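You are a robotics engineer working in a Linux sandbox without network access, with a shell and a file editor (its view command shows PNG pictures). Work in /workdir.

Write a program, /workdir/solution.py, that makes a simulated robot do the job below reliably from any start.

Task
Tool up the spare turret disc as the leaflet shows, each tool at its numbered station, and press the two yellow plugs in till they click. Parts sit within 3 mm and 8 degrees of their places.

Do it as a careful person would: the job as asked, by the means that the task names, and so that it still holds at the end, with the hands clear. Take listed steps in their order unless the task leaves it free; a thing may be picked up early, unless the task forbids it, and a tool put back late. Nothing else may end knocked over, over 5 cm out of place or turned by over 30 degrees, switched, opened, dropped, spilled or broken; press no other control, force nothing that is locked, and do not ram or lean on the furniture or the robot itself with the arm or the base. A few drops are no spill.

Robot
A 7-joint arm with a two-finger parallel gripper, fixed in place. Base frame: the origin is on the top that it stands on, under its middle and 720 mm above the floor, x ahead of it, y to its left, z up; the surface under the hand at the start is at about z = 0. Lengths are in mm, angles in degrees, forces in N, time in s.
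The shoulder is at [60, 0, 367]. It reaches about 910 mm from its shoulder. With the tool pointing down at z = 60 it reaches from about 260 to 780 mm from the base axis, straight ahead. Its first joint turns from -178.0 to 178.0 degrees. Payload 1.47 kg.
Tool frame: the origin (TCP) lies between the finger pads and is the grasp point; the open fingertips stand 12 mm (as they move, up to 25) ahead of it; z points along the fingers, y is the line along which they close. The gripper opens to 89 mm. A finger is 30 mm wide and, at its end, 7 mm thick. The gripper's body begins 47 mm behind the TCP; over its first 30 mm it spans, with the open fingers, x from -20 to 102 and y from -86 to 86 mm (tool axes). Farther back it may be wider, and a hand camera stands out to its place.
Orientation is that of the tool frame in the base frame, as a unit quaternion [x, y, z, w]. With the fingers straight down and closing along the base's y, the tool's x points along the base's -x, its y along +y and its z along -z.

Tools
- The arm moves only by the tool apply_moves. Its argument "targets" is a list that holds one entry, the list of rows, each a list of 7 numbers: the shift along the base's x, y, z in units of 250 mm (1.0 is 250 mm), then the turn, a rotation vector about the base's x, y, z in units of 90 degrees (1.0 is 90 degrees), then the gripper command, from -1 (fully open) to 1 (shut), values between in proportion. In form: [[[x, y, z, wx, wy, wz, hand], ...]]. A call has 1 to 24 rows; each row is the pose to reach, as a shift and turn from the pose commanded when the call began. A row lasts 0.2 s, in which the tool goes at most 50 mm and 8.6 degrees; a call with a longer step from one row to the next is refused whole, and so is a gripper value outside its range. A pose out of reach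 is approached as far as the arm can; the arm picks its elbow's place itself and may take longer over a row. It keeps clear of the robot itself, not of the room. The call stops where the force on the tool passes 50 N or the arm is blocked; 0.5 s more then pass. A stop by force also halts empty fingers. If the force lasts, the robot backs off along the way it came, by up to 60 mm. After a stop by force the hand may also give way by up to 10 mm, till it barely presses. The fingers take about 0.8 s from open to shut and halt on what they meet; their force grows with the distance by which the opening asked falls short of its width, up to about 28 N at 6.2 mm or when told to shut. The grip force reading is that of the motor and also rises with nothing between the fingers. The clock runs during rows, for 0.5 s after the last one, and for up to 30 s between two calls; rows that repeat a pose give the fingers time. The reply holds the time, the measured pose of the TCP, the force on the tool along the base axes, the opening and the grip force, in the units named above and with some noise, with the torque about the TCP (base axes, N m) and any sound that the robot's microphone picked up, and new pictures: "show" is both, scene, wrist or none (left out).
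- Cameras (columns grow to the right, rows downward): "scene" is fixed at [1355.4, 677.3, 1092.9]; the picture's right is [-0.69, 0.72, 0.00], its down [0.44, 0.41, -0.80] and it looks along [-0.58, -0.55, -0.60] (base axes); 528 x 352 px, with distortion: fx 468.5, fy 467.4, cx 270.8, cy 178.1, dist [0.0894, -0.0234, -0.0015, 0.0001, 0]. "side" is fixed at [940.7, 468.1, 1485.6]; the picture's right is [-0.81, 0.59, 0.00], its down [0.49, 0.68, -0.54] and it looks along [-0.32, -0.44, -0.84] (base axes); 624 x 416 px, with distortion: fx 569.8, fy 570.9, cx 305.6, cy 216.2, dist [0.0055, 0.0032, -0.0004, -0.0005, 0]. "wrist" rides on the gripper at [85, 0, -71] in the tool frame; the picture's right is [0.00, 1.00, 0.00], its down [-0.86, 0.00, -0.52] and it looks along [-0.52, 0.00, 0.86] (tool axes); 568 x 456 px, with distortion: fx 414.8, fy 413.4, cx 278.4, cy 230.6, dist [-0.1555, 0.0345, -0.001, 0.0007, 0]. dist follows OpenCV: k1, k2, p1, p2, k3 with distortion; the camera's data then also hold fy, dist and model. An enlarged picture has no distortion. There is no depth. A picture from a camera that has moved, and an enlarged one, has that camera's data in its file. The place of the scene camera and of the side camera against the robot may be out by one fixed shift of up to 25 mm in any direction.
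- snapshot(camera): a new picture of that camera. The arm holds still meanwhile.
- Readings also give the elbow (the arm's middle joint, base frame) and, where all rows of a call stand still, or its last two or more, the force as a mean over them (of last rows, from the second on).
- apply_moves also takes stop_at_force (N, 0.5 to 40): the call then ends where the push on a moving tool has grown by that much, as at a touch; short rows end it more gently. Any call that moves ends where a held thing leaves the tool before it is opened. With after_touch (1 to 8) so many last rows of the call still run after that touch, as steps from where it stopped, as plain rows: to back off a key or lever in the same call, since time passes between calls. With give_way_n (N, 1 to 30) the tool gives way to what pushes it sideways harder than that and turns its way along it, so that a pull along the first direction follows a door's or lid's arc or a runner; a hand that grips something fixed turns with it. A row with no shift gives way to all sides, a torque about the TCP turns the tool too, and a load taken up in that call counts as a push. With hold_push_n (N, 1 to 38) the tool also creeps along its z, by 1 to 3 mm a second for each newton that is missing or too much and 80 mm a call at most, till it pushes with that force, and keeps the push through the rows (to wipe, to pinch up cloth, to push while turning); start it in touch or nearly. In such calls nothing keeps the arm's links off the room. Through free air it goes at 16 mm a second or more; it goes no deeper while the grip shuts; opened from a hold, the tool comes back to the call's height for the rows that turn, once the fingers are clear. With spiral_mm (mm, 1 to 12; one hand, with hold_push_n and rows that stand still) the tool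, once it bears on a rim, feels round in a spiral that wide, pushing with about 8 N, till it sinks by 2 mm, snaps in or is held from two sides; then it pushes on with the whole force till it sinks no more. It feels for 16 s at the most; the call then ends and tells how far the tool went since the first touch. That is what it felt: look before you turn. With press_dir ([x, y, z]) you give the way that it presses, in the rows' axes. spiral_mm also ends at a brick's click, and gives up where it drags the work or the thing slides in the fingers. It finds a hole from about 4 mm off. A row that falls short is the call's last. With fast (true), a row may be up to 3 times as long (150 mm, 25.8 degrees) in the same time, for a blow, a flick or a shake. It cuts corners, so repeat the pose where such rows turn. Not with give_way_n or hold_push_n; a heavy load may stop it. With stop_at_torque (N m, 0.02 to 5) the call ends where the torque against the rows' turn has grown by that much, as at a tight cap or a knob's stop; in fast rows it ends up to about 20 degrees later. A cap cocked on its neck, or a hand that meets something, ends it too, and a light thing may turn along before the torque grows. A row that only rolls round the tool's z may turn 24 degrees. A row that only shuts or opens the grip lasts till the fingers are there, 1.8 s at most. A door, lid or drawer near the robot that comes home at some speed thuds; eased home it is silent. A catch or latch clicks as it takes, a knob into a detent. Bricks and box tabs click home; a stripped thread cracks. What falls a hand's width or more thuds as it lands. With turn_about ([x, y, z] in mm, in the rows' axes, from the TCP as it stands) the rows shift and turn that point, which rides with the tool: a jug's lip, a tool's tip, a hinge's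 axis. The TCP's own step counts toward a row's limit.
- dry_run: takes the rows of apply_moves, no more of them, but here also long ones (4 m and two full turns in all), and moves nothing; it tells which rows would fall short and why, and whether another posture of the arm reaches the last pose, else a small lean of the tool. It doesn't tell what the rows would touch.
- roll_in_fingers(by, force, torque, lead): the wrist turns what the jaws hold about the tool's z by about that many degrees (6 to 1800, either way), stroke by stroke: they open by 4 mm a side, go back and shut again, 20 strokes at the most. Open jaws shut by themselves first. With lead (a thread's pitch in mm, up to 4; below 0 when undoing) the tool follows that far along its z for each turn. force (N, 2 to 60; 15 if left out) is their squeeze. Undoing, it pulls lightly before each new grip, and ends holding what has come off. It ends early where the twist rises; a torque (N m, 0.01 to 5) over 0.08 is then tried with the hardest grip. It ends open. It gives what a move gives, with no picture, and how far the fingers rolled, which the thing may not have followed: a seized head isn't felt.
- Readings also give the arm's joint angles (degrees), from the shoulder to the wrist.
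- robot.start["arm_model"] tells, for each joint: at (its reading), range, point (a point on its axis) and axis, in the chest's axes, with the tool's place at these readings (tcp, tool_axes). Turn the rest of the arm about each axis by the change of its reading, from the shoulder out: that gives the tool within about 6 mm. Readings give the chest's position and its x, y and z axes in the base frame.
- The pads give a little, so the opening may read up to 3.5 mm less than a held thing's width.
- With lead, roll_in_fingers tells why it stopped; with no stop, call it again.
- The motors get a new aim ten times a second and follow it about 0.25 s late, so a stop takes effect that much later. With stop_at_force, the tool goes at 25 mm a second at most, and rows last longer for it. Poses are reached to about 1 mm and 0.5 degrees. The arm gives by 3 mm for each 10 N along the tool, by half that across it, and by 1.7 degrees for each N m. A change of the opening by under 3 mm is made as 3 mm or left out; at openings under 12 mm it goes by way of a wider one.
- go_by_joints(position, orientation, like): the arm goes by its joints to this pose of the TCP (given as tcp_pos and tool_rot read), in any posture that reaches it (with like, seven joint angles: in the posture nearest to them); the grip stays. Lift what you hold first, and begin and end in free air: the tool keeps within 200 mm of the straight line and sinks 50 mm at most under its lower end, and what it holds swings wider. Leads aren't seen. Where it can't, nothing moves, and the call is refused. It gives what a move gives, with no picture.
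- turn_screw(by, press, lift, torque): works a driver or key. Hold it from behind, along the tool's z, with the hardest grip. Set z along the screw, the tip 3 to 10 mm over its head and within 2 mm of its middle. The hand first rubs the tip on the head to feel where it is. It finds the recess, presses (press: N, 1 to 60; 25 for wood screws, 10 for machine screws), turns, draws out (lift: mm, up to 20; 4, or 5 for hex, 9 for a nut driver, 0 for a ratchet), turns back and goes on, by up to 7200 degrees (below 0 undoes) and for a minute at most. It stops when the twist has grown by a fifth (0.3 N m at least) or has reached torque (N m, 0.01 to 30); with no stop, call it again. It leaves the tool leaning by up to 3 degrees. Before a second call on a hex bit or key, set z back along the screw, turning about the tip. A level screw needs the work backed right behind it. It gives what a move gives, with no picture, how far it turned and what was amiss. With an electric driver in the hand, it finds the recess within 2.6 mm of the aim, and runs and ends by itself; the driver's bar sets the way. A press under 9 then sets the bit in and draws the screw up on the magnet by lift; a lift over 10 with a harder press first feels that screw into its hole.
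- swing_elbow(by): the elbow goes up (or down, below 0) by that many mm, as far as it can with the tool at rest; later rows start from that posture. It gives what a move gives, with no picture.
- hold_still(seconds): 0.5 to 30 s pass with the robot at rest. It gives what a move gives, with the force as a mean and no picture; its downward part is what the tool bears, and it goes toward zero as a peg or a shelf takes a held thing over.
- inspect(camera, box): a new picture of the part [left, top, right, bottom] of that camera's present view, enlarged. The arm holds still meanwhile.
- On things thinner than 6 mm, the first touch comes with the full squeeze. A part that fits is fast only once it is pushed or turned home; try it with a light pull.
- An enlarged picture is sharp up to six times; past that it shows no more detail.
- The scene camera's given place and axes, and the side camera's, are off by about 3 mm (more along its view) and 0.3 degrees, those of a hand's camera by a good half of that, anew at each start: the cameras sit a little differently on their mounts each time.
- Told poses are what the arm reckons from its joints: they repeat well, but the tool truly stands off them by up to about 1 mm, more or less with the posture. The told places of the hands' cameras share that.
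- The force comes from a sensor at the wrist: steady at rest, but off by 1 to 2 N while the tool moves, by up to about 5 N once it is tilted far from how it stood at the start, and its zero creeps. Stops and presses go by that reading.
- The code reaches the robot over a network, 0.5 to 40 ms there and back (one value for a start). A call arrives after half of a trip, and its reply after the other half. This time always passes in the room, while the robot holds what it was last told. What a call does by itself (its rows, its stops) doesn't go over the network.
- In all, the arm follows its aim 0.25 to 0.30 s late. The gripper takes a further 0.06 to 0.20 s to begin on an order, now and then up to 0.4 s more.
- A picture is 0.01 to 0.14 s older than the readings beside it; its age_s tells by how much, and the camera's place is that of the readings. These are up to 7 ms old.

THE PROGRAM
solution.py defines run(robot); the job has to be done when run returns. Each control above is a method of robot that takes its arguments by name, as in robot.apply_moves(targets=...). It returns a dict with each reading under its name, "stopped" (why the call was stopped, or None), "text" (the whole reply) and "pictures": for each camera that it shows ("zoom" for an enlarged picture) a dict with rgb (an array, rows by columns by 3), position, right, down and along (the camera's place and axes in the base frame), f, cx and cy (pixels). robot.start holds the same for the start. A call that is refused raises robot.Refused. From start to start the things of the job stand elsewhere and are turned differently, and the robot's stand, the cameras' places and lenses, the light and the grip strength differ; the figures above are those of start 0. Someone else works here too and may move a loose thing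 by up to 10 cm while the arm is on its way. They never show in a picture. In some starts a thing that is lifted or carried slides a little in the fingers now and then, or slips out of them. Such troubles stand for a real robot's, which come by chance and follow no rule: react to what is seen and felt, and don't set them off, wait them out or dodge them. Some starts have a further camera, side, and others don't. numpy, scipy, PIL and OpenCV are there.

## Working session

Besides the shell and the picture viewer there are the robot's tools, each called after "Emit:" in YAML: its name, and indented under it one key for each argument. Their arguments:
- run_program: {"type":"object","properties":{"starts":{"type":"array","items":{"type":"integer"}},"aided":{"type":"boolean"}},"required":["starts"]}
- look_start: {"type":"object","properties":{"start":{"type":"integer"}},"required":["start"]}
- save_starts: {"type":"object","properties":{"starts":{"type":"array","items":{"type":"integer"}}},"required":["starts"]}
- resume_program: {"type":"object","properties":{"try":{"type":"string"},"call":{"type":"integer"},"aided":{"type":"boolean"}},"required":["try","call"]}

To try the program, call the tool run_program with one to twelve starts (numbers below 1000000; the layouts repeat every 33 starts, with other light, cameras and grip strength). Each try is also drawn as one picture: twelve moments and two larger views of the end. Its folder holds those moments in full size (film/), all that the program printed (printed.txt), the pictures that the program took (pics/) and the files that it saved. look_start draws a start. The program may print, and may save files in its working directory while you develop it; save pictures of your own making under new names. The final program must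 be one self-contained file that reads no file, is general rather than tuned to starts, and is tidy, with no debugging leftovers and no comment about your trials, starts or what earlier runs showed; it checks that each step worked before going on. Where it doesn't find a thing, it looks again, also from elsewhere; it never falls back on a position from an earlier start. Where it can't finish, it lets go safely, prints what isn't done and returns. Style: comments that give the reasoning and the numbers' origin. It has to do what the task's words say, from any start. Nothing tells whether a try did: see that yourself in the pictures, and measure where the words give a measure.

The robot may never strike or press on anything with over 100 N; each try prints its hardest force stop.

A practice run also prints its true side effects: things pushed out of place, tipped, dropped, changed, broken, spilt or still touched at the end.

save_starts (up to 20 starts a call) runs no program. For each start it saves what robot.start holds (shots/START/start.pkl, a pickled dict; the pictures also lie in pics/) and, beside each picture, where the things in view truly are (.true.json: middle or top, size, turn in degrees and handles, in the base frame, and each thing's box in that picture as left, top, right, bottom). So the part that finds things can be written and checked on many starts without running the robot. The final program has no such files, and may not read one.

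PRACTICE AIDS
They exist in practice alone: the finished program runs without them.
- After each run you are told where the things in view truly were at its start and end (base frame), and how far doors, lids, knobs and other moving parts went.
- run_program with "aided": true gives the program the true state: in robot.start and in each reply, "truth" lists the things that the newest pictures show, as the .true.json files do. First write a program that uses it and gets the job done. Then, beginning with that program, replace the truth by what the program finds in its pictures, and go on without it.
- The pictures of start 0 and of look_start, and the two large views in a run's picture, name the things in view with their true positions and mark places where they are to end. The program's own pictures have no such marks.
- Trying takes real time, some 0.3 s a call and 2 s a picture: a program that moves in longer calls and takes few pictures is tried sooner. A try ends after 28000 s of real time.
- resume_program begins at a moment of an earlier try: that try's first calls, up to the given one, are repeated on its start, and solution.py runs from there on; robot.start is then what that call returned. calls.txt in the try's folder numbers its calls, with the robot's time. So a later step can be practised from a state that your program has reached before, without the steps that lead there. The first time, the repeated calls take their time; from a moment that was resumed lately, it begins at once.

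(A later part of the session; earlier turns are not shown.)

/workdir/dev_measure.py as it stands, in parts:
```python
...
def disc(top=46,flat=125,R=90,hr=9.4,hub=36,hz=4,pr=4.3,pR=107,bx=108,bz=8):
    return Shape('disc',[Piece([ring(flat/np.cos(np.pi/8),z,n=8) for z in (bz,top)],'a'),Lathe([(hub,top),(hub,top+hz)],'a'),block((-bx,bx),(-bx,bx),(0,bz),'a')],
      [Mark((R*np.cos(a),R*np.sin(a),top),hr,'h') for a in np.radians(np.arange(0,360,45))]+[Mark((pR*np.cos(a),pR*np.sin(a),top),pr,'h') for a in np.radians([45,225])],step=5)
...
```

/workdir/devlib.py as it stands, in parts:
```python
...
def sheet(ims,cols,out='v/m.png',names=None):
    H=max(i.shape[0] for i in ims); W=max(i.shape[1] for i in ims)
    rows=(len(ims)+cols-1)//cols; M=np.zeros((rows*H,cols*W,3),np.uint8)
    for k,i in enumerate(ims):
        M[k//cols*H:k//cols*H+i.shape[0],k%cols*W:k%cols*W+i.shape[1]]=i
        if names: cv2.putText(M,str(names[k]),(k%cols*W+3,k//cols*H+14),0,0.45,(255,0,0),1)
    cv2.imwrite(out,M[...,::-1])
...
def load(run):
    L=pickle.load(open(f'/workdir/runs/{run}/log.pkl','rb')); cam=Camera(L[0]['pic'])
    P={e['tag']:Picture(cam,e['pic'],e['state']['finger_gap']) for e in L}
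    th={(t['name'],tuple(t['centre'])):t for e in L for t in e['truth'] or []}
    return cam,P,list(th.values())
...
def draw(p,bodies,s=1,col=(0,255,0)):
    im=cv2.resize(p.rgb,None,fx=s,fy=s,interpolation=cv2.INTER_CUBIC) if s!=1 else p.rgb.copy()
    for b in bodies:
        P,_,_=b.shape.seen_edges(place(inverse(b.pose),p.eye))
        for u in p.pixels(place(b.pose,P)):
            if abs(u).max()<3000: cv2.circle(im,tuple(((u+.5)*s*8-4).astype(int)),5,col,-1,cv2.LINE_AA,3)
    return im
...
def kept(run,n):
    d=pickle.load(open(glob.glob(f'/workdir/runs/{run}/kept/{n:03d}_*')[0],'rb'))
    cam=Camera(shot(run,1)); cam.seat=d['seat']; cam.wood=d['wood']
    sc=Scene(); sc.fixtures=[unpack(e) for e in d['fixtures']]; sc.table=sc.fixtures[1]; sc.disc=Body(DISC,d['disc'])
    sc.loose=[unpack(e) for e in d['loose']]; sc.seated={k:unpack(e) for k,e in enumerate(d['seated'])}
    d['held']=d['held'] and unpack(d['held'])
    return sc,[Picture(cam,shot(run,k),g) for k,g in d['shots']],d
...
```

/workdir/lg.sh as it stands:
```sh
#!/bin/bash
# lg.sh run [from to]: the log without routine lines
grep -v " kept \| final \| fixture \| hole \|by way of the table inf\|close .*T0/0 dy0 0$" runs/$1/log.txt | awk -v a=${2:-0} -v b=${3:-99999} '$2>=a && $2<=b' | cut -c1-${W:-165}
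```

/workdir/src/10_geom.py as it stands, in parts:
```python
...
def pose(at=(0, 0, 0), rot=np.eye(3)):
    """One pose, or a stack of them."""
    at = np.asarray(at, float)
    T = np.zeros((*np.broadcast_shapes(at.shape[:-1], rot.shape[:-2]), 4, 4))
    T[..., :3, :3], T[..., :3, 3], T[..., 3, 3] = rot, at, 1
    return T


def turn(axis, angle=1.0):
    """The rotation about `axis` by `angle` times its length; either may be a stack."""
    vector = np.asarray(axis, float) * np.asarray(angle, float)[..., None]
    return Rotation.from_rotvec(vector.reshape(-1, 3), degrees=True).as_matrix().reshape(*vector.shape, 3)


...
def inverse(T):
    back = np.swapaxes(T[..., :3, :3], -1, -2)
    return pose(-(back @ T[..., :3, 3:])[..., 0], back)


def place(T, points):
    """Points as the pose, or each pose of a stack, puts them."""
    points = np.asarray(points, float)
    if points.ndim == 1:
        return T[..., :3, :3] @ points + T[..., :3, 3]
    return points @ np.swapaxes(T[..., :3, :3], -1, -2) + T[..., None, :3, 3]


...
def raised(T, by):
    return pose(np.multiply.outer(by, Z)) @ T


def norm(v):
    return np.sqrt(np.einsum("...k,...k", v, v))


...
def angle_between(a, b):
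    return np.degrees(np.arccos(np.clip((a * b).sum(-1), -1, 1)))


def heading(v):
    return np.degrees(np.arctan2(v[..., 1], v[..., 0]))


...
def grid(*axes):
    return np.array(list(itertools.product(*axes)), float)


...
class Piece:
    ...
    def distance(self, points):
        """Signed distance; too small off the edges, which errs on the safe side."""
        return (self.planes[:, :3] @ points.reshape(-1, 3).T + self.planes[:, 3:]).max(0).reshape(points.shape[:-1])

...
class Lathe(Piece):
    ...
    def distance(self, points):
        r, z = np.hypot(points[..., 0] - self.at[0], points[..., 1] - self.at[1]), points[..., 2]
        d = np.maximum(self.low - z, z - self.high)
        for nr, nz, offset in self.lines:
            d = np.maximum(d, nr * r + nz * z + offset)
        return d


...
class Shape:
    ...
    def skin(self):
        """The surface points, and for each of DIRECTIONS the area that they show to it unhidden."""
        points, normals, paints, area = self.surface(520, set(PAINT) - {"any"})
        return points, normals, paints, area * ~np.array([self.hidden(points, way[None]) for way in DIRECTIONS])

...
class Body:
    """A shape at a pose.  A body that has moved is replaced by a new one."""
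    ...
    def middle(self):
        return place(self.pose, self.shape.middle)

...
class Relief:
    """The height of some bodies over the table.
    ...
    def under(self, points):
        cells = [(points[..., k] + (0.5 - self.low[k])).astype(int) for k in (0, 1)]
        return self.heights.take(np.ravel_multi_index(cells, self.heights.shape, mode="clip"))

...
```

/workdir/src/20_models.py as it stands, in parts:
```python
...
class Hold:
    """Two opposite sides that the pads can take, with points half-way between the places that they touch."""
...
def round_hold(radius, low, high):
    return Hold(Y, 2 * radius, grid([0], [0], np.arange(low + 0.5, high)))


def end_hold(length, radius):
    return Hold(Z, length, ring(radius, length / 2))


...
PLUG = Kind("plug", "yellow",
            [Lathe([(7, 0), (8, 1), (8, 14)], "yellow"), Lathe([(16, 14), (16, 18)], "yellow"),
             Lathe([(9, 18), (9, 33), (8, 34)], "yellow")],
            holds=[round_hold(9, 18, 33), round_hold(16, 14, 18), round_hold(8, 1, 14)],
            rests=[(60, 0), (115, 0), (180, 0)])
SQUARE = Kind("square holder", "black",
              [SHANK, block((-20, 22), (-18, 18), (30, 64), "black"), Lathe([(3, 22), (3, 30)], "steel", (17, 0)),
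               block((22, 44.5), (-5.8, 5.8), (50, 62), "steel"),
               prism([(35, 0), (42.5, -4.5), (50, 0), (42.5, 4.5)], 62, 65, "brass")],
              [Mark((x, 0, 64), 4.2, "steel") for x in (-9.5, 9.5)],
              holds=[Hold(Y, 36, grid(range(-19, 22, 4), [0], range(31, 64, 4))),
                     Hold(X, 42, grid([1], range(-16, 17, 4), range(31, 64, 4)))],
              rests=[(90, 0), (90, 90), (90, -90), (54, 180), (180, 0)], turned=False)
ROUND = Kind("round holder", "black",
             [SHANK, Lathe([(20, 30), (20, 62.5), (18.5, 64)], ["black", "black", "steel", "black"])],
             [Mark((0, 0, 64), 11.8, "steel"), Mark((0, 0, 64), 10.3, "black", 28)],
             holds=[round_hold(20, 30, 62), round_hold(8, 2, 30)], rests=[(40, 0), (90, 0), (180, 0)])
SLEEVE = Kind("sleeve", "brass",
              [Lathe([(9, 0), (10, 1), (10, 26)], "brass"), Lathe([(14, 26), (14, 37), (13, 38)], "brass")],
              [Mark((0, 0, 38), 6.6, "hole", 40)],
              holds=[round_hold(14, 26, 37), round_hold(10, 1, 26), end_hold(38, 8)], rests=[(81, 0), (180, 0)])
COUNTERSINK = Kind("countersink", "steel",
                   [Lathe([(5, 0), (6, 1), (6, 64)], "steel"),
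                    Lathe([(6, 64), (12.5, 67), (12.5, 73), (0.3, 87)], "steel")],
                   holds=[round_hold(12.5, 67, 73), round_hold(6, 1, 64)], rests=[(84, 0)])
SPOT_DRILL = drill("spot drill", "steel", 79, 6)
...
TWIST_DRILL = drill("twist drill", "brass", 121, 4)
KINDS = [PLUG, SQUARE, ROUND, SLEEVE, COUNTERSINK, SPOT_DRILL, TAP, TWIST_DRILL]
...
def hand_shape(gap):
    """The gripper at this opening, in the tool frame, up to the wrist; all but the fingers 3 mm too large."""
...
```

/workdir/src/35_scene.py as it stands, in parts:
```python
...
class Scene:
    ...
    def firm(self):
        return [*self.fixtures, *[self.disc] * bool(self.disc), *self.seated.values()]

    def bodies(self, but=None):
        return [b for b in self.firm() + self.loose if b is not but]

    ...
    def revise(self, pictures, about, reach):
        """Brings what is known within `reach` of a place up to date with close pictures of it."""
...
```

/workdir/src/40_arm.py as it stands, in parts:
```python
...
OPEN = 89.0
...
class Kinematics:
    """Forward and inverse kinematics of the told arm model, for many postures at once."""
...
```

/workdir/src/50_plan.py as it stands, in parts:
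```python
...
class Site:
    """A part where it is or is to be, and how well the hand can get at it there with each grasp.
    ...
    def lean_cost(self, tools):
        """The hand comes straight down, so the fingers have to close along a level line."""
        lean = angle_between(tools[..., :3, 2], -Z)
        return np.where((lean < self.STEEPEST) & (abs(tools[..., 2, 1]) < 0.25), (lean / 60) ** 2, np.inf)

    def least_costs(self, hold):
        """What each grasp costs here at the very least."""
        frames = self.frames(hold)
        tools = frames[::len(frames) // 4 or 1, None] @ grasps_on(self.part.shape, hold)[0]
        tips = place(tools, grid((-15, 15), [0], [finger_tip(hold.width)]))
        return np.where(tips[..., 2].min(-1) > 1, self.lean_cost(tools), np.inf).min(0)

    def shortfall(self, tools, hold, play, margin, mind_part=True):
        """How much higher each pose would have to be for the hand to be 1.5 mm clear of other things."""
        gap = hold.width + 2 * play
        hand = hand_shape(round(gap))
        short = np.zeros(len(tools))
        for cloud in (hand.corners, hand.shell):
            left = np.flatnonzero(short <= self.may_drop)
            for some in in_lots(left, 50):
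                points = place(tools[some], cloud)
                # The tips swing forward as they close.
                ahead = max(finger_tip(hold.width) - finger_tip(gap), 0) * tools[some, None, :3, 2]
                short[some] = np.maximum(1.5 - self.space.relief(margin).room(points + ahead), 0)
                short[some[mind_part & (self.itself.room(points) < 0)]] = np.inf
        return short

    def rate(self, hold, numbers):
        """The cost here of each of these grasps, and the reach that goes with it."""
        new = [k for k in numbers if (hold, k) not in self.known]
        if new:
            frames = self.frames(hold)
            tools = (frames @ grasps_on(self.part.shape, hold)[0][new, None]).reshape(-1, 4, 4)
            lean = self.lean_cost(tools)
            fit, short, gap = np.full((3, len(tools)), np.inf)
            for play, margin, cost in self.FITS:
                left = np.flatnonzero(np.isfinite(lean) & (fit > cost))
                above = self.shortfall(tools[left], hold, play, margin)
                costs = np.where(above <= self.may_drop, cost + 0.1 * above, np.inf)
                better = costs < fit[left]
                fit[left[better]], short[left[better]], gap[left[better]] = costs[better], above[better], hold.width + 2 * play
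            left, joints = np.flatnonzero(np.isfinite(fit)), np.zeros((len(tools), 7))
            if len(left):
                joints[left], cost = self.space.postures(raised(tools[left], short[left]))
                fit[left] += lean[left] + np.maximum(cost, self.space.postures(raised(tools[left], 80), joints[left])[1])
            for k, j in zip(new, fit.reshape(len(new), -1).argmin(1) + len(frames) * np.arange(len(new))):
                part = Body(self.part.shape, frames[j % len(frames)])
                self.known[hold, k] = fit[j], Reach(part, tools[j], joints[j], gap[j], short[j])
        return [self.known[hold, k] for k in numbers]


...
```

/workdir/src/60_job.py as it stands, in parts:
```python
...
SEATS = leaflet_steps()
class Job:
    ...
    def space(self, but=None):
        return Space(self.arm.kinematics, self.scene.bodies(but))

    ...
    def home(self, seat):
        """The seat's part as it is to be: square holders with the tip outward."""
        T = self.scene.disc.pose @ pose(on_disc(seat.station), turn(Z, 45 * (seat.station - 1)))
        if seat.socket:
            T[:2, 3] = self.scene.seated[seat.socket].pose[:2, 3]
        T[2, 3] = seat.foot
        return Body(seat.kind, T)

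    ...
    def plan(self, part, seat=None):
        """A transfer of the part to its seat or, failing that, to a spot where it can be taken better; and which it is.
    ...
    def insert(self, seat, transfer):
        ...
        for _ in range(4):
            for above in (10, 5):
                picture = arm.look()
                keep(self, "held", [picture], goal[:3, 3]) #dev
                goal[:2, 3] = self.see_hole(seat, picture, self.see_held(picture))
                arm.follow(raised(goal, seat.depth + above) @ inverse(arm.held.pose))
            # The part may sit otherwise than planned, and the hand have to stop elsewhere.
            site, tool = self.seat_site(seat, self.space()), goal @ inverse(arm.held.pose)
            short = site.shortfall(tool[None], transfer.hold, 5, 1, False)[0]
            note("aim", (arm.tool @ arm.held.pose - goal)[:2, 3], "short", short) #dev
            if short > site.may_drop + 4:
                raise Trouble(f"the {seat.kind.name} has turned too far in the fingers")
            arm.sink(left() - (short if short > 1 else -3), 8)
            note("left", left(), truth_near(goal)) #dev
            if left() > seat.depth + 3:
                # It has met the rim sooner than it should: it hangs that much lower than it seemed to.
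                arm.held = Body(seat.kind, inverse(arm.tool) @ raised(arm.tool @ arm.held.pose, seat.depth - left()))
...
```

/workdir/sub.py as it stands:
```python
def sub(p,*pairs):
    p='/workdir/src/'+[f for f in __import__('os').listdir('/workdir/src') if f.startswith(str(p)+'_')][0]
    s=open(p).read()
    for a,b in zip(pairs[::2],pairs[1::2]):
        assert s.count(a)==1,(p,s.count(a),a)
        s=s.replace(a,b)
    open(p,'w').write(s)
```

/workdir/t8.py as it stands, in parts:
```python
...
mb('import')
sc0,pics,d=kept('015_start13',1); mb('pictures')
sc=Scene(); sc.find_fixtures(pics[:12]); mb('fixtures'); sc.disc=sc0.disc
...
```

```bash
cd /workdir; ./lg.sh 015_start5 0 103 | head -50; awk '$1>=44 && $1<=53' runs/015_start5/moves.txt | cut -c1-330; grep -h "plug" -A8 shots/5/pics/*side.true.json | tr -d ' \n' | cut -c1-600
```

```text
 32   47.2 disc z -1.05
 32   47.2 disc [409.4 84.3 0.0] 135.53 0.33 [0.5 -0.3 -1.9]
 32   47.2     survey thread tap [247 -87  56] e[-3.5 2.1 0.9] T0/0 dy0 (1339.19 0.63 0.45)
 32   47.2     survey square holder [411 315  14] e[-0.6 -2.8 -2.7] T54/54 dy0 (6633.03 0.60 0.40)
 32   47.2     survey plug [642 303  39] e[-0.6 -0.4 4.1] T9/0 dy0 (789.17 0.67 0.48)
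 32   47.2 ==== plug at station 4
 36   53.9     close plug [642 303  39] e[-1.5 1.0 3.2] T0/0 dy0 (985.88 0.85 0.78)
 36   53.9 direct 1.54
 36   53.9 grasp 18 [-0.0 -0.0 46.2] lean 0.00 0.00 gap 36.00 36.00 short 0.00 [28 56 -0 76 -0 48 4] [-1 12 0 153 0 14 -1]
 38   68.0 hover [0.9 -0.1 0.0] 0.80 0.93 665.95 yellow[642.0, 303.0, 39.0] y-135 T0
 40   74.4 gap 17.90 [-0.0 -0.0 -0.4]
 45   82.4 held (0.69 (0.55 533.14)) choice 0 0.00 moved [0.1 0.0 -1.4] 0.23 ERR [-1.0 1.9 1.3] T0/1
 47   84.0 held (0.69 (0.47 471.52)) choice 0 0.00 moved [-0.2 0.0 -0.2] 0.04 ERR [-1.3 1.3 0.8] T0/0
 48   85.5 aim [0.6 -0.6] short 0.00
 49   87.4 left 11.88 yellow[410.0, -6.0, 76.0] y-158 T0
 50   90.8   .. the tool went since the first touch: [0.1, 0.5, -6.5] stopped in row 8: it sank and bears again, or is held from two sides; the commanded pose is now
 50   90.8 left after spiral 4.98
 51   92.9 left after push 1.89 0
 54   95.9 after False 0.85 543.74 yellow[411.0, -5.0, 58.0] y-158 T4
 58  102.2     close plug [411  -5  58] e[0.1 0.2 2.0] T4/4 dy0 (812.25 0.78 0.76)
 58  102.2 ==== plug at station 4
 44   82.4 2 [0.9 -0.1 -18.8] [0.2 -0.3 0.1]  -> [411.0, -5.3, 121.5] [0.4, 0.4, 0.2] 17.9 [40 5 -39 154 9 22 -8]
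 46   84.0 2 [-1.3 1.3 -14.3] [-0.0 0.6 -0.0]  -> [408.6, -4.2, 106.7] [0.5, 0.4, 0.4] 17.9 [42 9 -40 153 17 20 -14]
 48   85.5 2 [1.3 0.4 -4.3] [0.1 0.0 -0.0]  -> [410.4, -4.4, 102.1] [0.2, 0.5, 0.0] 17.9 [41 11 -38 153 20 20 -16]
 49   87.4 1 [0.0 0.0 -21.7] [-0.0 0.0 0.0] {'stop_at_force': 8} -> [410.1, -3.6, 95.3] [0.2, 0.7, 0.2] 17.9 [40 12 -36 153 23 19 -18] stopped in row 1: the force on the tool changed by as much as was asked; the commanded pose now lies on the row's line, as far along as the tool got
 50   90.8 8 [0.0 0.0 0.0] [0.0 0.0 0.0] {'hold_push_n': 10, 'spiral_mm': 4, 'press_dir': [0, 0, -1]} -> [411.0, -3.2, 88.4] [0.6, 0.7, 0.7] 17.9 [37 14 -33 152 27 18 -21] the tool went since the first touch: [0.1, 0.5, -6.5] stopped in row 8: it sank and bears again, or is held from two sides; the commanded pose is now the meas
 51   92.9 1 [0.0 0.0 -19.0] [0.0 0.0 0.0] {'stop_at_force': 30} -> [412.7, -3.5, 85.3] [1.5, 1.0, 1.1] 17.9 [36 15 -31 152 29 17 -22] stopped in row 1: the force on the tool changed by as much as was asked; the commanded pose now lies on the row's line, as far along as the tool got
 52   94.2 1 [0.0 0.0 0.0] [0.0 0.0 0.0]  -> [411.2, -2.9, 84.7] [0.3, 0.4, -0.1] 35.5 [36 15 -31 152 28 18 -22]
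 53   95.9 5 [0.0 0.0 75.0] [0.0 0.0 -0.0]  -> [411.1, -3.2, 159.7] [0.1, 0.6, -0.2] 35.5 [43 -5 -45 153 -5 31 3]
{"time_s":0.0,"things":[{"name":"roundtoolholder","centre":[304.0,237.0,32.0],"size":[40.0,40.0,64.0],"yaw":83.0,"tilt":0,"foot_top_z":[0.0,64.0],"box":[235,302,244,314]},{"name":"brassreducingsleeve","centre":[306.0,-208.0,19.0],"size":[28.0,28.0,38.0],"yaw":121.0,"tilt":0,"foot_top_z":[0.0,38.0],"box":[268,252,273,259]},{"name":"roundtoolholder","centre":[732.0,252.0,32.0],"size":[40.0,40.0,64.0],"yaw":-107.0,"tilt":0,"foot_top_z":[0.0,64.0],"box":[158,288,168,299]},{"name":"twistdrill","centre":[286.0,-47.0,66.0],"size":[12.0,12.0,121.0],"yaw":-135.0,"tilt":0,"foot_top_z":[5.0,126.0],"box":
```

```bash
cd /workdir; ./lg.sh 015_start14 130 250 | grep -v " hover\| aim" | cut -c1-190; awk '$1>=104 && $1<=112' runs/015_start14/moves.txt | cut -c1-400
```

```text
 72  131.8 left 12.03 yellow[374.0, 139.0, 76.0] y-131 T0
 73  149.5   .. the tool went since the first touch: [0.6, 0.0, -5.5]
 73  149.5 left after spiral 3.43
 74  152.1   .. heard: snap stopped in row 1: the force on the tool changed by as much as was asked; the commanded pose now lies on the row's line, as far along as t
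 74  152.1 left after push -3.57 2
 77  155.2 after True 0.92 501.92 yellow[375.0, 140.0, 53.0] y-130 T0
 77  155.2 ==== square holder at station 2
 81  162.5     close square holder [591  30  33] e[-0.6 -0.5 -0.5] T0/0 dy-1 (4207.37 0.85 0.63)
 81  162.5 direct 0.94
 81  162.5 grasp 36 [1.8 0.0 56.3] lean 7.50 7.50 gap 54.00 54.00 short 1.23 [9 42 -3 105 -6 39 -42] [13 1 0 170 6 16 7]
 85  175.2 gap 36.00 [-0.5 -0.0 0.4]
 86  177.0   .. stopped in row 4: the held thing left the tool; the commanded pose is now the measured one
 86  177.0 TROUBLE the square holder slipped out of the fingers
 91  184.8     close square holder [569  25  18] e[-0.4 -0.6 0.3] T73/72 dy0 (3488.72 0.73 0.62)
 91  184.8 ==== square holder at station 2
 95  196.2     close square holder [498 436  33] e[-0.9 -0.5 -0.2] T0/0 dy-1 (3377.15 0.71 0.63)
 95  196.2 direct 1.01
 95  196.2 grasp 36 [1.8 0.0 56.3] lean 7.50 7.50 gap 54.00 54.00 short 1.23 [39 52 4 87 6 43 74] [13 1 0 170 6 16 7]
100  209.7 gap 36.00 [-0.6 0.0 0.3]
105  217.5 held (0.55 (0.86 747.65)) choice 0 0.00 moved [0.2 -0.1 -0.6] 0.79 ERR [-1.3 0.3 -0.3] T0/1
107  219.2 held (0.52 (0.87 773.91)) choice 0 0.00 moved [0.1 -0.1 0.1] 0.05 ERR [-1.9 0.7 -0.0] T0/1
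109  223.1 left 1.83 square[272.0, 49.0, 93.0] y180 T1
110  224.1   .. stops so far: 1, the hardest at 50 N stopped in row 1: the force on the tool passed its limit at 50 N (the readings are from after the stop); the com
112  225.8 after False 0.90 1930.67 square[270.0, 50.0, 53.0] y180 T0
116  231.4 claimed square holder at station 2
116  231.4     close square holder [270  50  53] e[-0.1 0.0 -0.5] T0/0 dy-0 0
116  231.4 ==== square holder at station 6
120  241.1     close square holder [569  25  18] e[-0.4 -0.4 -0.1] T71/72 dy0 (3989.46 0.76 0.71)
120  241.1 direct 2.67
120  241.1 grasp 42 [1.0 30.7 63.0] lean 49.22 22.50 gap 60.00 60.00 short 0.00 [0 51 1 143 -5 -63 -2] [28 24 -10 133 -31 36 -44]
104  217.5 2 [0.7 0.0 -20.1] [-0.1 -0.1 -0.4]  -> [283.6, 49.6, 132.1] [0.2, -0.2, -4.3] 36.0 [25 -17 -16 171 -6 33 16]
106  219.2 2 [0.2 -0.2 -15.2] [0.3 0.9 0.0]  -> [284.2, 49.3, 116.5] [0.2, 0.0, -4.9] 36.0 [26 -11 -17 170 -3 29 13]
108  221.0 2 [-0.4 -0.1 -4.7] [0.2 -0.3 0.0]  -> [284.2, 49.1, 111.9] [-0.1, 0.2, -4.7] 36.0 [27 -10 -17 171 -3 27 12]
109  223.1 1 [0.0 0.0 -34.1] [0.0 0.0 0.0] {'stop_at_force': 8} -> [282.6, 49.4, 78.6] [-3.6, -0.6, -3.4] 36.0 [30 1 -17 170 8 17 5]
110  224.1 1 [0.0 0.0 0.0] [0.0 0.0 0.0]  -> [282.7, 50.2, 76.8] [-0.1, 0.0, 0.2] 52.0 [30 2 -17 170 10 17 4] stops so far: 1, the hardest at 50 N stopped in row 1: the force on the tool passed its limit at 50 N (the readings are from after the stop); the commanded pose is now the measured one
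111  225.8 5 [0.0 0.0 75.0] [-0.0 -0.0 0.0]  -> [282.9, 49.6, 151.9] [0.1, 0.1, 0.0] 54.0 [24 -22 -16 170 -6 40 15] stops so far: 1, the hardest at 50 N
```

```bash
cd /workdir; ./lg.sh 015_start14 455 500 | cut -c1-190; awk '$2>=465 && $2<=485' runs/015_start14/moves.txt | cut -c1-300;  ./lg.sh 015_start14 760 800 | cut -c1-190
```

```text
230  466.9     close round holder [815 350  20] e[1.1 0.1 1.0] T89/90 dy0 (3096.64 0.81 0.76)
230  466.9 direct 2.60
230  466.9 grasp 40 [8.9 0.0 57.1] lean 44.86 45.00 gap 58.00 58.00 short 1.92 [38 87 -24 44 -27 20 72] [-30 23 6 141 27 57 13]
232  470.0 hover [0.0 0.0 0.0] 0.67 0.92 1811.54 round [815.0, 350.0, 20.0] y84 T90
234  476.3 gap 40.00 [0.3 -0.0 0.9]
236  479.3   .. heard: thud stops so far: 1, the hardest at 50 N stopped in row 3: the held thing left the tool; the commanded pose is now the measured one
236  479.3 TROUBLE the round holder slipped out of the fingers
241  486.2 ==== round holder at station 3
229  466.9 joints [23 63 2 61 3 26 -9] [22 63 3 61 2 26 -9] [-0.3 -0.1 0.0] 
231  470.0 7 [3.0 20.4 -35.3] [3.1 -14.7 -36.1]  -> [791.9, 352.7, 114.7] [1.2, 0.2, 0.1] 58.0 [49 76 -37 59 2 18 52] stops so far: 1, the hardest at 50 N
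233  474.4 2 [-0.7 0.0 -84.7] [-0.1 -0.1 -0.1] {'stop_at_force': 7} -> [790.3, 352.7, 30.4] [1.1, 0.5, 0.3] 58.0 [45 90 -39 46 3 18 59] stops so far: 1, the hardest at 50 N
234  476.3 1 [0.0 0.0 0.0] [0.0 0.0 0.0]  -> [790.3, 352.4, 30.0] [1.2, 0.1, 0.4] 40.0 [45 90 -39 46 3 18 59] stops so far: 1, the hardest at 50 N
235  477.8 4 [0.0 0.0 35.0] [0.0 0.0 0.0]  -> [790.8, 352.0, 64.8] [1.4, 0.3, -2.9] 40.0 [47 84 -38 53 2 17 56] stops so far: 1, the hardest at 50 N
236  479.3 3 [0.0 0.0 61.3] [0.0 0.0 0.0]  -> [791.3, 352.3, 126.6] [1.4, 0.2, 0.1] 21.6 [49 74 -37 60 2 18 52] heard: thud stops so far: 1, the hardest at 50 N stopped in row 3: the held thing left the tool; the commanded pose is now the measured one
237  481.5 5 [0.0 0.0 50.0] [-0.0 0.0 -0.0]  -> [791.3, 352.5, 176.5] [1.1, 0.1, 0.0] 0.0 [50 68 -37 64 1 20 50] stops so far: 1, the hardest at 50 N
238  483.7 joints [43 63 -10 91 34 -33 -7] [43 63 -11 91 34 -32 -7] [-0.2 -0.7 -0.1] 
382  763.5     close twist drill [251 -83  66] e[0.5 0.3 0.8] T0/0 dy0 (1035.77 0.75 0.62)
382  763.5     close thread tap [ 211 -122   56] e[0.7 -0.1 24.2] T0/0 dy0 (1047.75 0.84 0.41)
382  763.5 direct 1.78
382  763.5 grasp 12 [2.4 -0.0 61.8] lean 15.00 15.00 gap 30.00 30.00 short 7.61 [-41 -5 -2 172 17 27 16] [16 18 0 130 1 48 1]
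384  776.5 hover [-0.2 -0.3 0.0] 0.35 0.07 674.79 thread[211.0, -122.0, 56.0] y-135 T0
384  776.5 TROUBLE the thread tap is no longer where it was
385  779.0 ==== thread tap at station 7
389  784.4     close twist drill [251 -83  66] e[0.4 0.4 0.5] T0/0 dy0 (834.39 0.68 0.57)
389  784.4     close thread tap [ 211 -122   56] e[0.5 -0.0 1.1] T0/0 dy0 (863.95 0.89 0.68)
389  784.4 direct 1.32
389  784.4 grasp 12 [-1.6 -0.0 67.7] lean 15.00 15.00 gap 30.00 30.00 short 1.75 [-41 0 0 172 25 22 13] [16 17 0 131 1 47 1]
392  795.1 hover [0.0 0.1 0.0] 0.66 0.50 580.87 thread[211.0, -122.0, 56.0] y-135 T0
```

```bash
cd /workdir; grep "kept" runs/015_start5/log.txt | awk '$1>=146 && $1<=151'; cat >> devlib.py <<'E'
def offline_job(sc,start):
    class A: pass
    j=Job.__new__(Job); j.scene=sc; j.arm=A(); j.arm.kinematics=Kinematics(pickle.load(open(f'/workdir/shots/{start}/start.pkl','rb'))); j.setbacks=[]; j.random=np.random.default_rng(0); j.pressed=set()
    return j
E
cat > t10.py <<'E'
from devlib import *
import devlib
sc,pics,d=kept('015_start5',int(sys.argv[1])); sc.revise(pics,d['about'],110)
sc.seated={}
j=offline_job(sc,5)
part=min(sc.loose,key=lambda b:norm(b.middle-d['about'])); print(part.shape.name,part.pose.round(2))
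for b in sc.bodies(): print(getattr(b.shape,'name',''),b.middle.round())
sp=j.space(but=part); S=Site(sp,part)
for h in SQUARE.holds:
    lc=S.least_costs(h); print(h.axis,len(lc),np.isfinite(lc).sum())
    ks=np.flatnonzero(np.isfinite(lc))[::7]
    r=S.rate(h,list(ks)); print(sum(np.isfinite(c) for c,_ in r),len(r))
sheet([draw(p,sc.bodies()[2:],1.3) for p in pics],2)
E
python3 t10.py 23
```

```text
146  276.8 kept 26 after pics [47]
150  284.1 kept 27 close pics [48, 49]
square holder [[  0.86  -0.51   0.   661.45]
 [  0.51   0.86   0.   113.97]
 [ -0.    -0.     1.    -0.51]
 [  0.     0.     0.     1.  ]]
 [ -5.  44. 200.]
 [452.  47. -15.]
 [590. 307.  18.]
 [200. -83.  16.]
 [783. -30. 133.]
 [ 549. -375.  115.]
 [409.  84.  27.]
sleeve [ 457. -118.   19.]
sleeve [ 307. -210.   19.]
sleeve [  95. -231.   20.]
sleeve [ 271. -129.   19.]
twist drill [287. -49.  66.]
square holder [410. 312.  11.]
round holder [303. 236.  32.]
round holder [807. 361.  34.]
round holder [565. 529.  32.]
thread tap [244. -85.  57.]
countersink [ 168. -169.   50.]
spot drill [ 205. -128.   44.]
round holder [732. 256.  35.]
square holder [674. 122.  32.]
[0. 1. 0.] 21768 8552
562 1222
[1. 0. 0.] 5378 1232
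42 176
```

```bash
cd /workdir; python3 t10.py 27 | grep -v "^sleeve\|^round"
```

```text
square holder [[ -0.29  -0.6   -0.75 439.  ]
 [  0.61  -0.71   0.34 294.96]
 [ -0.74  -0.36   0.57   7.22]
 [  0.     0.     0.     1.  ]]
 [ -5.  44. 200.]
 [452.  47. -15.]
 [590. 307.  18.]
 [200. -83.  16.]
 [783. -30. 133.]
 [ 549. -375.  115.]
 [409.  84.  27.]
twist drill [287. -49.  66.]
thread tap [244. -85.  57.]
countersink [ 168. -169.   50.]
spot drill [ 205. -128.   44.]
square holder [410. 315.  15.]
[0. 1. 0.] 21768 0
0 0
[1. 0. 0.] 5378 0
0 0
```

View /workdir/v/m.png

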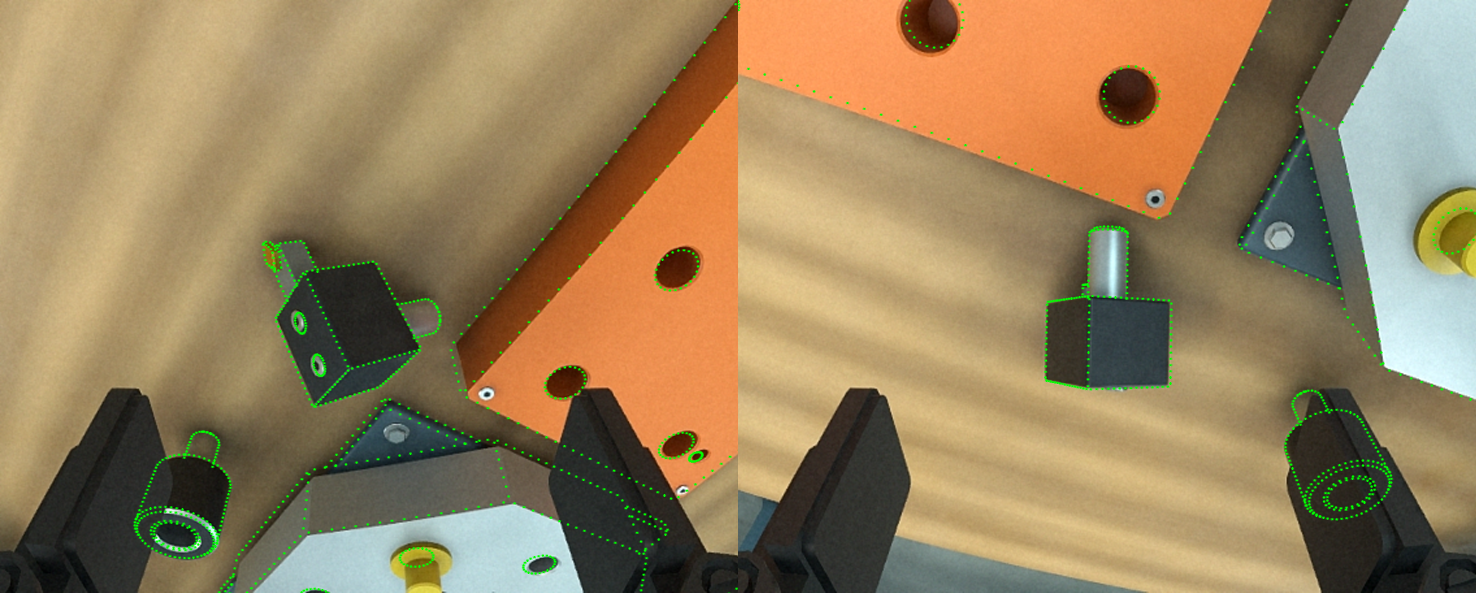

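```bash
cd /workdir
cat > t11.py <<'E'
from devlib import *
from scipy.spatial import ConvexHull
for K in KINDS:
    g=grid(np.arange(-21,51,1.),np.arange(-21,22,1.),np.arange(.5,K.length,1.)); ins=K.distance(g)<0
    for m in K.marks:
        if m.depth: ins&=~((norm(g[:,:2])<m.radius)&(g[:,2]>m.at[2]-m.depth))
    c=g[ins].mean(0); print(K.name,'com',c.round(1),'vol',ins.sum(),'weight N',ins.sum()*7.85e-6*9.81,'skin',K.skin[0].mean(0).round(1))
    H=ConvexHull(K.corners); eq=np.unique(H.equations.round(4),axis=0); out={}
    for e in eq:
        h=-(e[:3]@c+e[3]); p=c+h*e[:3]; others=eq[abs(eq-e).max(1)>1e-3]
        m=(others[:,:3]@p+others[:,3]).max()
        if m<0.02:
            up=-e[:3]; key=(round(float(angle_between(up,Z))),0 if K.turned else round(float(heading(up)))); out[key]=(round(h,1),round(m,2))
    print('   ',out)
E
python3 t11.py
```

```text
plug com [ 0.   0.  17.6] vol 9818 weight N 0.756069453 skin [ 0.   0.1 17. ]
    {(90, 0): (np.float64(15.9), np.float64(-0.18)), (115, 0): (np.float64(14.6), np.float64(-0.41)), (59, 0): (np.float64(15.4), np.float64(-0.38)), (0, 0): (np.float64(17.6), np.float64(-4.93)), (180, 0): (np.float64(16.4), np.float64(-5.63))}
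square holder com [ 2.7  0.  44.3] vol 57838 weight N 4.4540176229999995 skin [ 5.1  0.  42.9]
    {(90, 0): (np.float64(22.7), np.float64(-5.56)), (179, 0): (np.float64(20.1), np.float64(-0.21)), (90, 90): (np.float64(18.0), np.float64(-4.75)), (0, 0): (np.float64(44.3), np.float64(-2.64)), (90, -90): (np.float64(18.0), np.float64(-4.75)), (55, 152): (np.float64(29.1), np.float64(-0.14)), (55, -152): (np.float64(29.1), np.float64(-0.14)), (53, 180): (np.float64(29.9), np.float64(-0.72))}
round holder com [ 0.   0.  41.4] vol 38408 weight N 2.9577424679999997 skin [ 0.  -0.  40.4]
    {(90, 0): (np.float64(19.8), np.float64(-0.68)), (0, 0): (np.float64(41.4), np.float64(-4.58)), (180, 0): (np.float64(22.6), np.float64(-13.02))}
sleeve com [ 0.   0.  23.7] vol 9988 weight N 0.769160898 skin [-0.   0.  21.9]
    {(81, 0): (np.float64(13.4), np.float64(-0.44)), (135, 0): (np.float64(19.2), np.float64(-0.24)), (0, 0): (np.float64(23.7), np.float64(-6.34)), (180, 0): (np.float64(14.3), np.float64(-9.15))}
countersink com [ 0.   0.  50.8] vol 13119 weight N 1.0102745115 skin [ 0.  -0.  47.6]
    {(84, 0): (np.float64(10.8), np.float64(-0.36)), (0, 0): (np.float64(50.8), np.float64(-3.52)), (180, 0): (np.float64(36.2), np.float64(-0.22))}
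spot drill com [ 0.   0.  37.7] vol 8187 weight N 0.6304685895 skin [ 0.  -0.  37.8]
    {(90, 0): (np.float64(5.9), np.float64(-0.2)), (0, 0): (np.float64(37.7), np.float64(-3.52)), (180, 0): (np.float64(41.3), np.float64(-0.22))}
thread tap com [ 0.   0.  49.8] vol 10578 weight N 0.814595913 skin [ 0.  -0.  50.9]
    {(90, 0): (np.float64(5.9), np.float64(-0.2)), (0, 0): (np.float64(49.8), np.float64(-3.52)), (180, 0): (np.float64(52.2), np.float64(-4.18))}
twist drill com [ 0.   0.  59.3] vol 12901 weight N 0.9934866585000001 skin [-0.   0.  59.2]
    {(90, 0): (np.float64(5.9), np.float64(-0.2)), (0, 0): (np.float64(59.3), np.float64(-3.52)), (180, 0): (np.float64(61.7), np.float64(-0.17))}
```

```bash
cd /workdir; cat > e1.py <<'E'
from sub import sub
sub(20,'''                     Hold(X, 42, grid([1], range(-16, 17, 4), range(31, 64, 4)))],
              rests=[(90, 0), (90, 90), (90, -90), (54, 180), (180, 0)], turned=False)''',
'''                     Hold(X, 42, grid([1], range(-16, 17, 4), range(31, 64, 4))), end_hold(64, 5)],
              rests=[(90, 0), (90, 90), (90, -90), (54, 180), (55, 153), (55, -153), (180, 0)], turned=False)''',
'''holds=[round_hold(20, 30, 62), round_hold(8, 2, 30)], rests=[(40, 0), (90, 0), (180, 0)])''',
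'''holds=[round_hold(20, 30, 62), round_hold(8, 2, 30), end_hold(64, 5)], rests=[(40, 0), (90, 0), (180, 0)])''',
'''holds=[round_hold(9, 18, 33), round_hold(16, 14, 18), round_hold(8, 1, 14)],''',
'''holds=[round_hold(9, 18, 33), round_hold(16, 14, 18), round_hold(8, 1, 14), end_hold(34, 6)],''')
sub(50,'''        """The hand comes straight down, so the fingers have to close along a level line."""''',
'''        """The hand comes straight down, so the fingers have to close along a fairly level line."""''',
'''(abs(tools[..., 2, 1]) < 0.25)''','''(abs(tools[..., 2, 1]) < 0.55)''',
'''        gap = hold.width + 2 * play
        hand = hand_shape(round(gap))''','''        hand = hand_shape(round(gap))''',
'''def shortfall(self, tools, hold, play, margin, mind_part=True):''','''def shortfall(self, tools, hold, gap, margin, mind_part=True):''',
'''            for play, margin, cost in self.FITS:
                left = np.flatnonzero(np.isfinite(lean) & (fit > cost))
                above = self.shortfall(tools[left], hold, play, margin)
                costs = np.where(above <= self.may_drop, cost + 0.1 * above, np.inf)
                better = costs < fit[left]
                fit[left[better]], short[left[better]], gap[left[better]] = costs[better], above[better], hold.width + 2 * play
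''','''            overhang = 26 * abs(tools[:, 2, 1]).min()  # of a slanting side over the pad that is to go under it
            for play, margin, cost in self.FITS:
                left = np.flatnonzero(np.isfinite(lean) & (fit > cost))
                opening = min(hold.width + 2 * (play + overhang), OPEN)
                above = self.shortfall(tools[left], hold, opening, margin)
                costs = np.where(above <= self.may_drop, cost + 0.1 * above, np.inf)
                better = costs < fit[left]
                fit[left[better]], short[left[better]], gap[left[better]] = costs[better], above[better], opening
''')
sub(60,'''site.shortfall(tool[None], transfer.hold, 5, 1, False)[0]''','''site.shortfall(tool[None], transfer.hold, transfer.hold.width + 10, 1, False)[0]''')
E
python3 e1.py; cat > t12.py <<'E'
# planner completeness on random placements
from devlib import *
half=int(sys.argv[1]); rnd=np.random.default_rng(half+int(os.environ.get('SEED',0))*2); N=int(os.environ.get('N',2))
only=os.environ.get('K')
for run,st in [(('015_start13',13),('015_start14',14)),(('015_start5',5),('015_start1',1))][half]:
    sc,pics,d=kept(run,1); del pics; sc.loose=[]
    j=offline_job(sc,st)
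    for K in [PLUG,SQUARE,ROUND,SLEEVE,COUNTERSINK,SPOT_DRILL,TWIST_DRILL]:
        if only and only not in K.name: continue
        for rest in K.rests:
            for n in range(N):
                seats=[s for s in SEATS if s.kind is K]; seat=seats[rnd.integers(len(seats))]
                sc.seated={}
                for s in SEATS[:SEATS.index(seat)]: sc.seated[s]=j.home(s)
                G=Relief(sc.firm(),0)
                while True:
                    at=sc.disc.pose[:3,3]+np.r_[rnd.uniform(-480,480,2),0]
                    T=pose(at,turn(Z,rnd.uniform(0,360))@rest)@pose(-K.middle); P=place(T,K.shell); T=raised(T,-P[:,2].min()); P=place(T,K.shell)
                    if G.under(P).max()<1 and sc.table.shape.distance(place(inverse(sc.table.pose),at-Z))<0 and 200<norm(at-[60,0,0])<760: break
                part=Body(K,T); out=[]; t0=time.process_time(); near=[m for m in (3,10,20,40,80,999) if m==999 or Relief(sc.firm(),m).under(P).max()>1][0]
                for step in range(5):
                    sc.loose=[part]; tr,direct=j.plan(part,seat)
                    if not tr.hold: out.append('STUCK'); break
                    out.append('%s%d(%.1f l%d/%d)'%('' if direct else 'table T%d '%angle_between(tr.end.part.pose[:3,2],Z),tr.hold.width,tr.cost,angle_between(tr.start.tool[:3,2],-Z),angle_between(tr.end.tool[:3,2],-Z)))
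                    if direct: break
                    part=tr.end.part
                else: out.append('LOOP')
                dt=time.process_time()-t0
                if len(out)>1 or 'STUCK' in out or dt>8 or tr.cost>5 or os.environ.get('ALL'):
                    print(st,K.name[:6],'st',seat.station,'T%d'%angle_between(T[:3,2],Z),'h%d'%heading(T[2,:3]),at[:2].round(),'r%d'%norm(at-[60,0,0]),'near',near,*out,'%.0fs'%dt,flush=True)
E
cat both.sh; time N=1 bash both.sh t12.py
```

```text
export OMP_NUM_THREADS=1 OPENBLAS_NUM_THREADS=1; python3 $1 0 > /tmp/a 2>&1 & python3 $1 1 > /tmp/b 2>&1; wait; cat /tmp/a /tmp/b
13 plug st 8 T0 h0 [ 225. -733.] r751 near 3 STUCK 3s
13 plug st 8 T115 h0 [444. -99.] r396 near 80 table T59 32(2.4 l25/30) 18(2.5 l37/22) 2s
13 plug st 4 T180 h180 [-124. -437.] r474 near 999 table T115 32(2.5 l37/27) table T59 32(2.4 l32/22) 18(2.4 l37/22) 6s
13 square st 2 T89 h0 [ 150. -347.] r358 near 3 table T0 36(3.5 l37/52) 36(0.8 l0/0) 7s
13 square st 6 T53 h180 [648.  86.] r594 near 999 table T0 36(0.9 l23/29) 36(0.5 l0/0) 3s
13 square st 2 T179 h180 [ 759. -194.] r724 near 20 table T89 42(2.5 l52/37) 42(3.4 l52/37) 3s
13 round  st 1 T179 h180 [ 654. -151.] r612 near 10 table T89 40(2.3 l52/37) 40(2.2 l37/52) 2s
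13 sleeve st 5 T81 h0 [ -92. -204.] r254 near 3 STUCK 1s
13 sleeve st 7 T179 h180 [744.   9.] r684 near 999 table T81 20(3.5 l67/31) 28(3.6 l28/52) 2s
13 spot d st 1 T89 h0 [277.  69.] r227 near 999 12(5.4 l22/67) 1s
14 plug st 8 T115 h0 [ 460. -308.] r504 near 40 table T59 32(2.9 l17/37) 18(2.3 l15/45) 2s
14 plug st 4 T180 h180 [360. 432.] r526 near 999 table T115 32(2.5 l29/35) table T59 32(2.5 l25/30) 18(2.3 l15/45) 6s
14 square st 6 T89 h89 [195. 257.] r290 near 40 table T89 42(0.8 l7/7) 42(3.5 l44/45) 4s
14 square st 2 T55 h153 [713. 359.] r744 near 40 STUCK 5s
14 square st 6 T180 h180 [ 685. -259.] r676 near 3 STUCK 3s
14 round  st 3 T89 h0 [642. 422.] r719 near 10 table T89 40(1.0 l7/7) 40(2.3 l37/52) 4s
14 round  st 5 T180 h180 [ 402. -213.] r402 near 999 table T89 40(2.4 l52/37) 40(2.2 l37/52) 2s
14 sleeve st 7 T180 h180 [702.  37.] r643 near 10 table T81 20(3.7 l67/31) 28(3.7 l28/52) 2s
14 counte st 5 T84 h0 [705. 220.] r681 near 40 12(6.0 l16/67) 1s
14 spot d st 1 T89 h0 [  79. -318.] r318 near 80 12(5.1 l22/67) 1s
5 plug st 4 T115 h0 [ 449. -130.] r410 near 80 table T59 32(2.6 l17/37) 18(2.3 l15/45) 2s
5 plug st 4 T180 h180 [ 370. -336.] r457 near 80 table T115 32(2.6 l29/35) table T59 32(2.5 l25/30) 18(2.3 l15/45) 5s
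5 square st 6 T89 h0 [ 113. -317.] r321 near 999 table T89 36(0.6 l7/7) 36(2.1 l44/45) 3s
5 square st 6 T55 h-153 [762. 211.] r733 near 40 STUCK 5s
5 square st 2 T180 h180 [257. 126.] r234 near 10 table T89 42(3.3 l22/67) 42(3.5 l59/30) 2s
5 round  st 3 T180 h180 [483. 537.] r683 near 999 table T89 40(1.9 l52/37) 40(2.2 l37/52) 1s
5 sleeve st 3 T180 h180 [ 434. -253.] r451 near 999 table T81 20(3.6 l45/53) 28(3.7 l21/59) 3s
5 spot d st 1 T89 h0 [545. -30.] r486 near 20 12(5.0 l22/67) 1s
1 plug st 4 T115 h0 [-155. -281.] r353 near 80 table T59 32(2.7 l17/37) 18(2.3 l15/45) 2s
1 plug st 8 T180 h180 [ -58. -496.] r509 near 80 table T115 32(2.5 l29/35) table T59 32(2.4 l25/30) 18(2.3 l15/45) 6s
1 square st 2 T89 h0 [ 571. -469.] r693 near 80 table T89 64(2.2 l52/37) 42(3.6 l52/37) 8s
1 square st 6 T180 h180 [-121. -621.] r646 near 40 table T89 36(2.2 l45/45) 36(2.1 l44/45) 3s
1 round  st 5 T179 h180 [ 748. -270.] r738 near 20 table T89 16(2.3 l52/37) 40(2.2 l37/52) 2s
1 sleeve st 7 T180 h180 [ 443. -148.] r410 near 3 STUCK 1s
1 counte st 5 T84 h0 [-115. -633.] r656 near 80 table T84 12(0.9 l5/5) 25(3.7 l38/45) 3s
1 spot d st 1 T89 h0 [ 567. -443.] r673 near 80 12(5.1 l22/67) 1s
real	1m29.662s
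user	2m47.245s
sys	0m0.503s
```

```bash
cd /workdir; cat > solution.py <<'E'
def run(robot):
    def go(rows, **k):
        r = robot.apply_moves(targets=[rows], **k)
        skip=('chest','elbow','joint','grasp','mean')
        print(k, ' | '.join(l for l in r['text'].split('\n') if not l.startswith(skip))[:520])
        return r
    still=[[0,0,0,0,0,0,1]]
    go(still*10, hold_push_n=28, give_way_n=2, press_dir=[0,0,-1])
    go(still*5, hold_push_n=28, give_way_n=2, press_dir=[0,0,-1])
    go([[0,0,0,0,0,0,0.2]])
    go([[0,0,0.1,0,0,0,0.2],[0,0,0.2,0,0,0,0.2]])
E
```

```text
(no output)
```

Emit:
resume_program:
  try: "015_start5"
  call: 50

```text
start 5: the program ran to its end; ended at 97 s after 4 calls; force stops 0; side effects: none; picture: runs/016_start5/film.png
truly, at the start (base frame, mm): round tool holder middle [304.0, 237.0, 32.0], turned 83.0 degrees; brass reducing sleeve middle [306.0, -208.0, 19.0], turned 121.0 degrees; round tool holder middle [732.0, 252.0, 32.0], turned -107.0 degrees; twist drill middle [286.0, -47.0, 66.0], turned -135.0 degrees; round tool holder middle [807.0, 359.0, 32.0], turned 58.0 degrees; countersink middle [168.0, -166.0, 49.0], turned -135.0 degrees; round tool holder middle [566.0, 528.0, 32.0], turned 61.0 degrees; brass reducing sleeve middle [456.0, -117.0, 19.0], turned -104.0 degrees; thread tap middle [247.0, -87.0, 56.0], turned -135.0 degrees; square turning holder middle [411.0, 315.0, 14.0], turned 115.0 degrees; square turning holder middle [676.0, 119.0, 33.0], turned 30.0 degrees; yellow blanking plug middle [642.0, 303.0, 39.0], turned -135.0 degrees; yellow blanking plug middle [689.0, 349.0, 39.0], turned -135.0 degrees; leaflet middle [784.0, -31.0, 133.0], turned -133.0 degrees
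truly, at the end (base frame, mm): round tool holder middle [304.0, 237.0, 32.0], turned 83.0 degrees; brass reducing sleeve middle [306.0, -208.0, 19.0], turned 121.0 degrees; round tool holder middle [732.0, 252.0, 32.0], turned -107.0 degrees; twist drill middle [286.0, -47.0, 66.0], turned -135.0 degrees; round tool holder middle [807.0, 359.0, 32.0], turned 58.0 degrees; brass reducing sleeve middle [272.0, -127.0, 19.0], turned 62.0 degrees; countersink middle [168.0, -166.0, 49.0], turned -135.0 degrees; round tool holder middle [566.0, 528.0, 32.0], turned 61.0 degrees; brass reducing sleeve middle [456.0, -117.0, 19.0], turned -104.0 degrees; thread tap middle [247.0, -87.0, 56.0], turned -135.0 degrees; square turning holder middle [411.0, 315.0, 14.0], turned 115.0 degrees; square turning holder middle [676.0, 119.0, 33.0], turned 30.0 degrees; yellow blanking plug middle [411.0, -5.0, 58.0], turned -158.0 degrees; yellow blanking plug middle [689.0, 349.0, 39.0], turned -135.0 degrees; leaflet middle [784.0, -31.0, 133.0], turned -133.0 degrees
{'hold_push_n': 28, 'give_way_n': 2, 'press_dir': [0, 0, -1]} time: 93.3 | tcp_pos: [412.2, -3.4, 84.8] | tool_rot: [1.0, 0.001, 0.004, -0.005] | wrist_force: [-0.9, -0.5, 27.7] | moment: [-0.12, 0.14, 0.02] | finger_gap: 17.9
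{'hold_push_n': 28, 'give_way_n': 2, 'press_dir': [0, 0, -1]} time: 94.9 | tcp_pos: [412.2, -3.4, 84.8] | tool_rot: [1.0, 0.001, 0.004, -0.005] | wrist_force: [-0.8, -0.3, 27.5] | moment: [-0.13, 0.15, 0.02] | finger_gap: 17.9
{} time: 96.5 | tcp_pos: [412.1, -3.5, 84.9] | tool_rot: [1.0, 0.0, 0.005, -0.005] | wrist_force: [0.2, 0.7, 0.1] | moment: [-0.11, 0.03, 0.01] | finger_gap: 35.5
{} time: 97.4 | tcp_pos: [406.3, -3.5, 124.0] | tool_rot: [1.0, 0.0, -0.003, -0.003] | wrist_force: [0.2, 0.5, 0.0] | moment: [-0.08, 0.03, 0.01] | finger_gap: 35.5
```

```bash
cd /workdir; cat > solution.py <<'E'
def run(robot):
    def go(rows, **k):
        r = robot.apply_moves(targets=[rows], **k)
        skip=('chest','elbow','joint','grasp','mean','tool_rot')
        print(rows[-1], k, ' | '.join(l for l in r['text'].split('\n') if not l.startswith(skip))[:420])
        return r
    still=[[0,0,0,0,0,0,1]]
    go(still*10, hold_push_n=28, press_dir=[0,0,-1])
    for k in range(4):
        go([[-0.5/250,0,0,0,0,0,1]]*3, hold_push_n=28, press_dir=[0,0,-1])
    go([[0,0,0,0,0,0,0.2]])
    go([[0,0,0.1,0,0,0,0.2],[0,0,0.2,0,0,0,0.2]])
E
```

```text
(no output)
```

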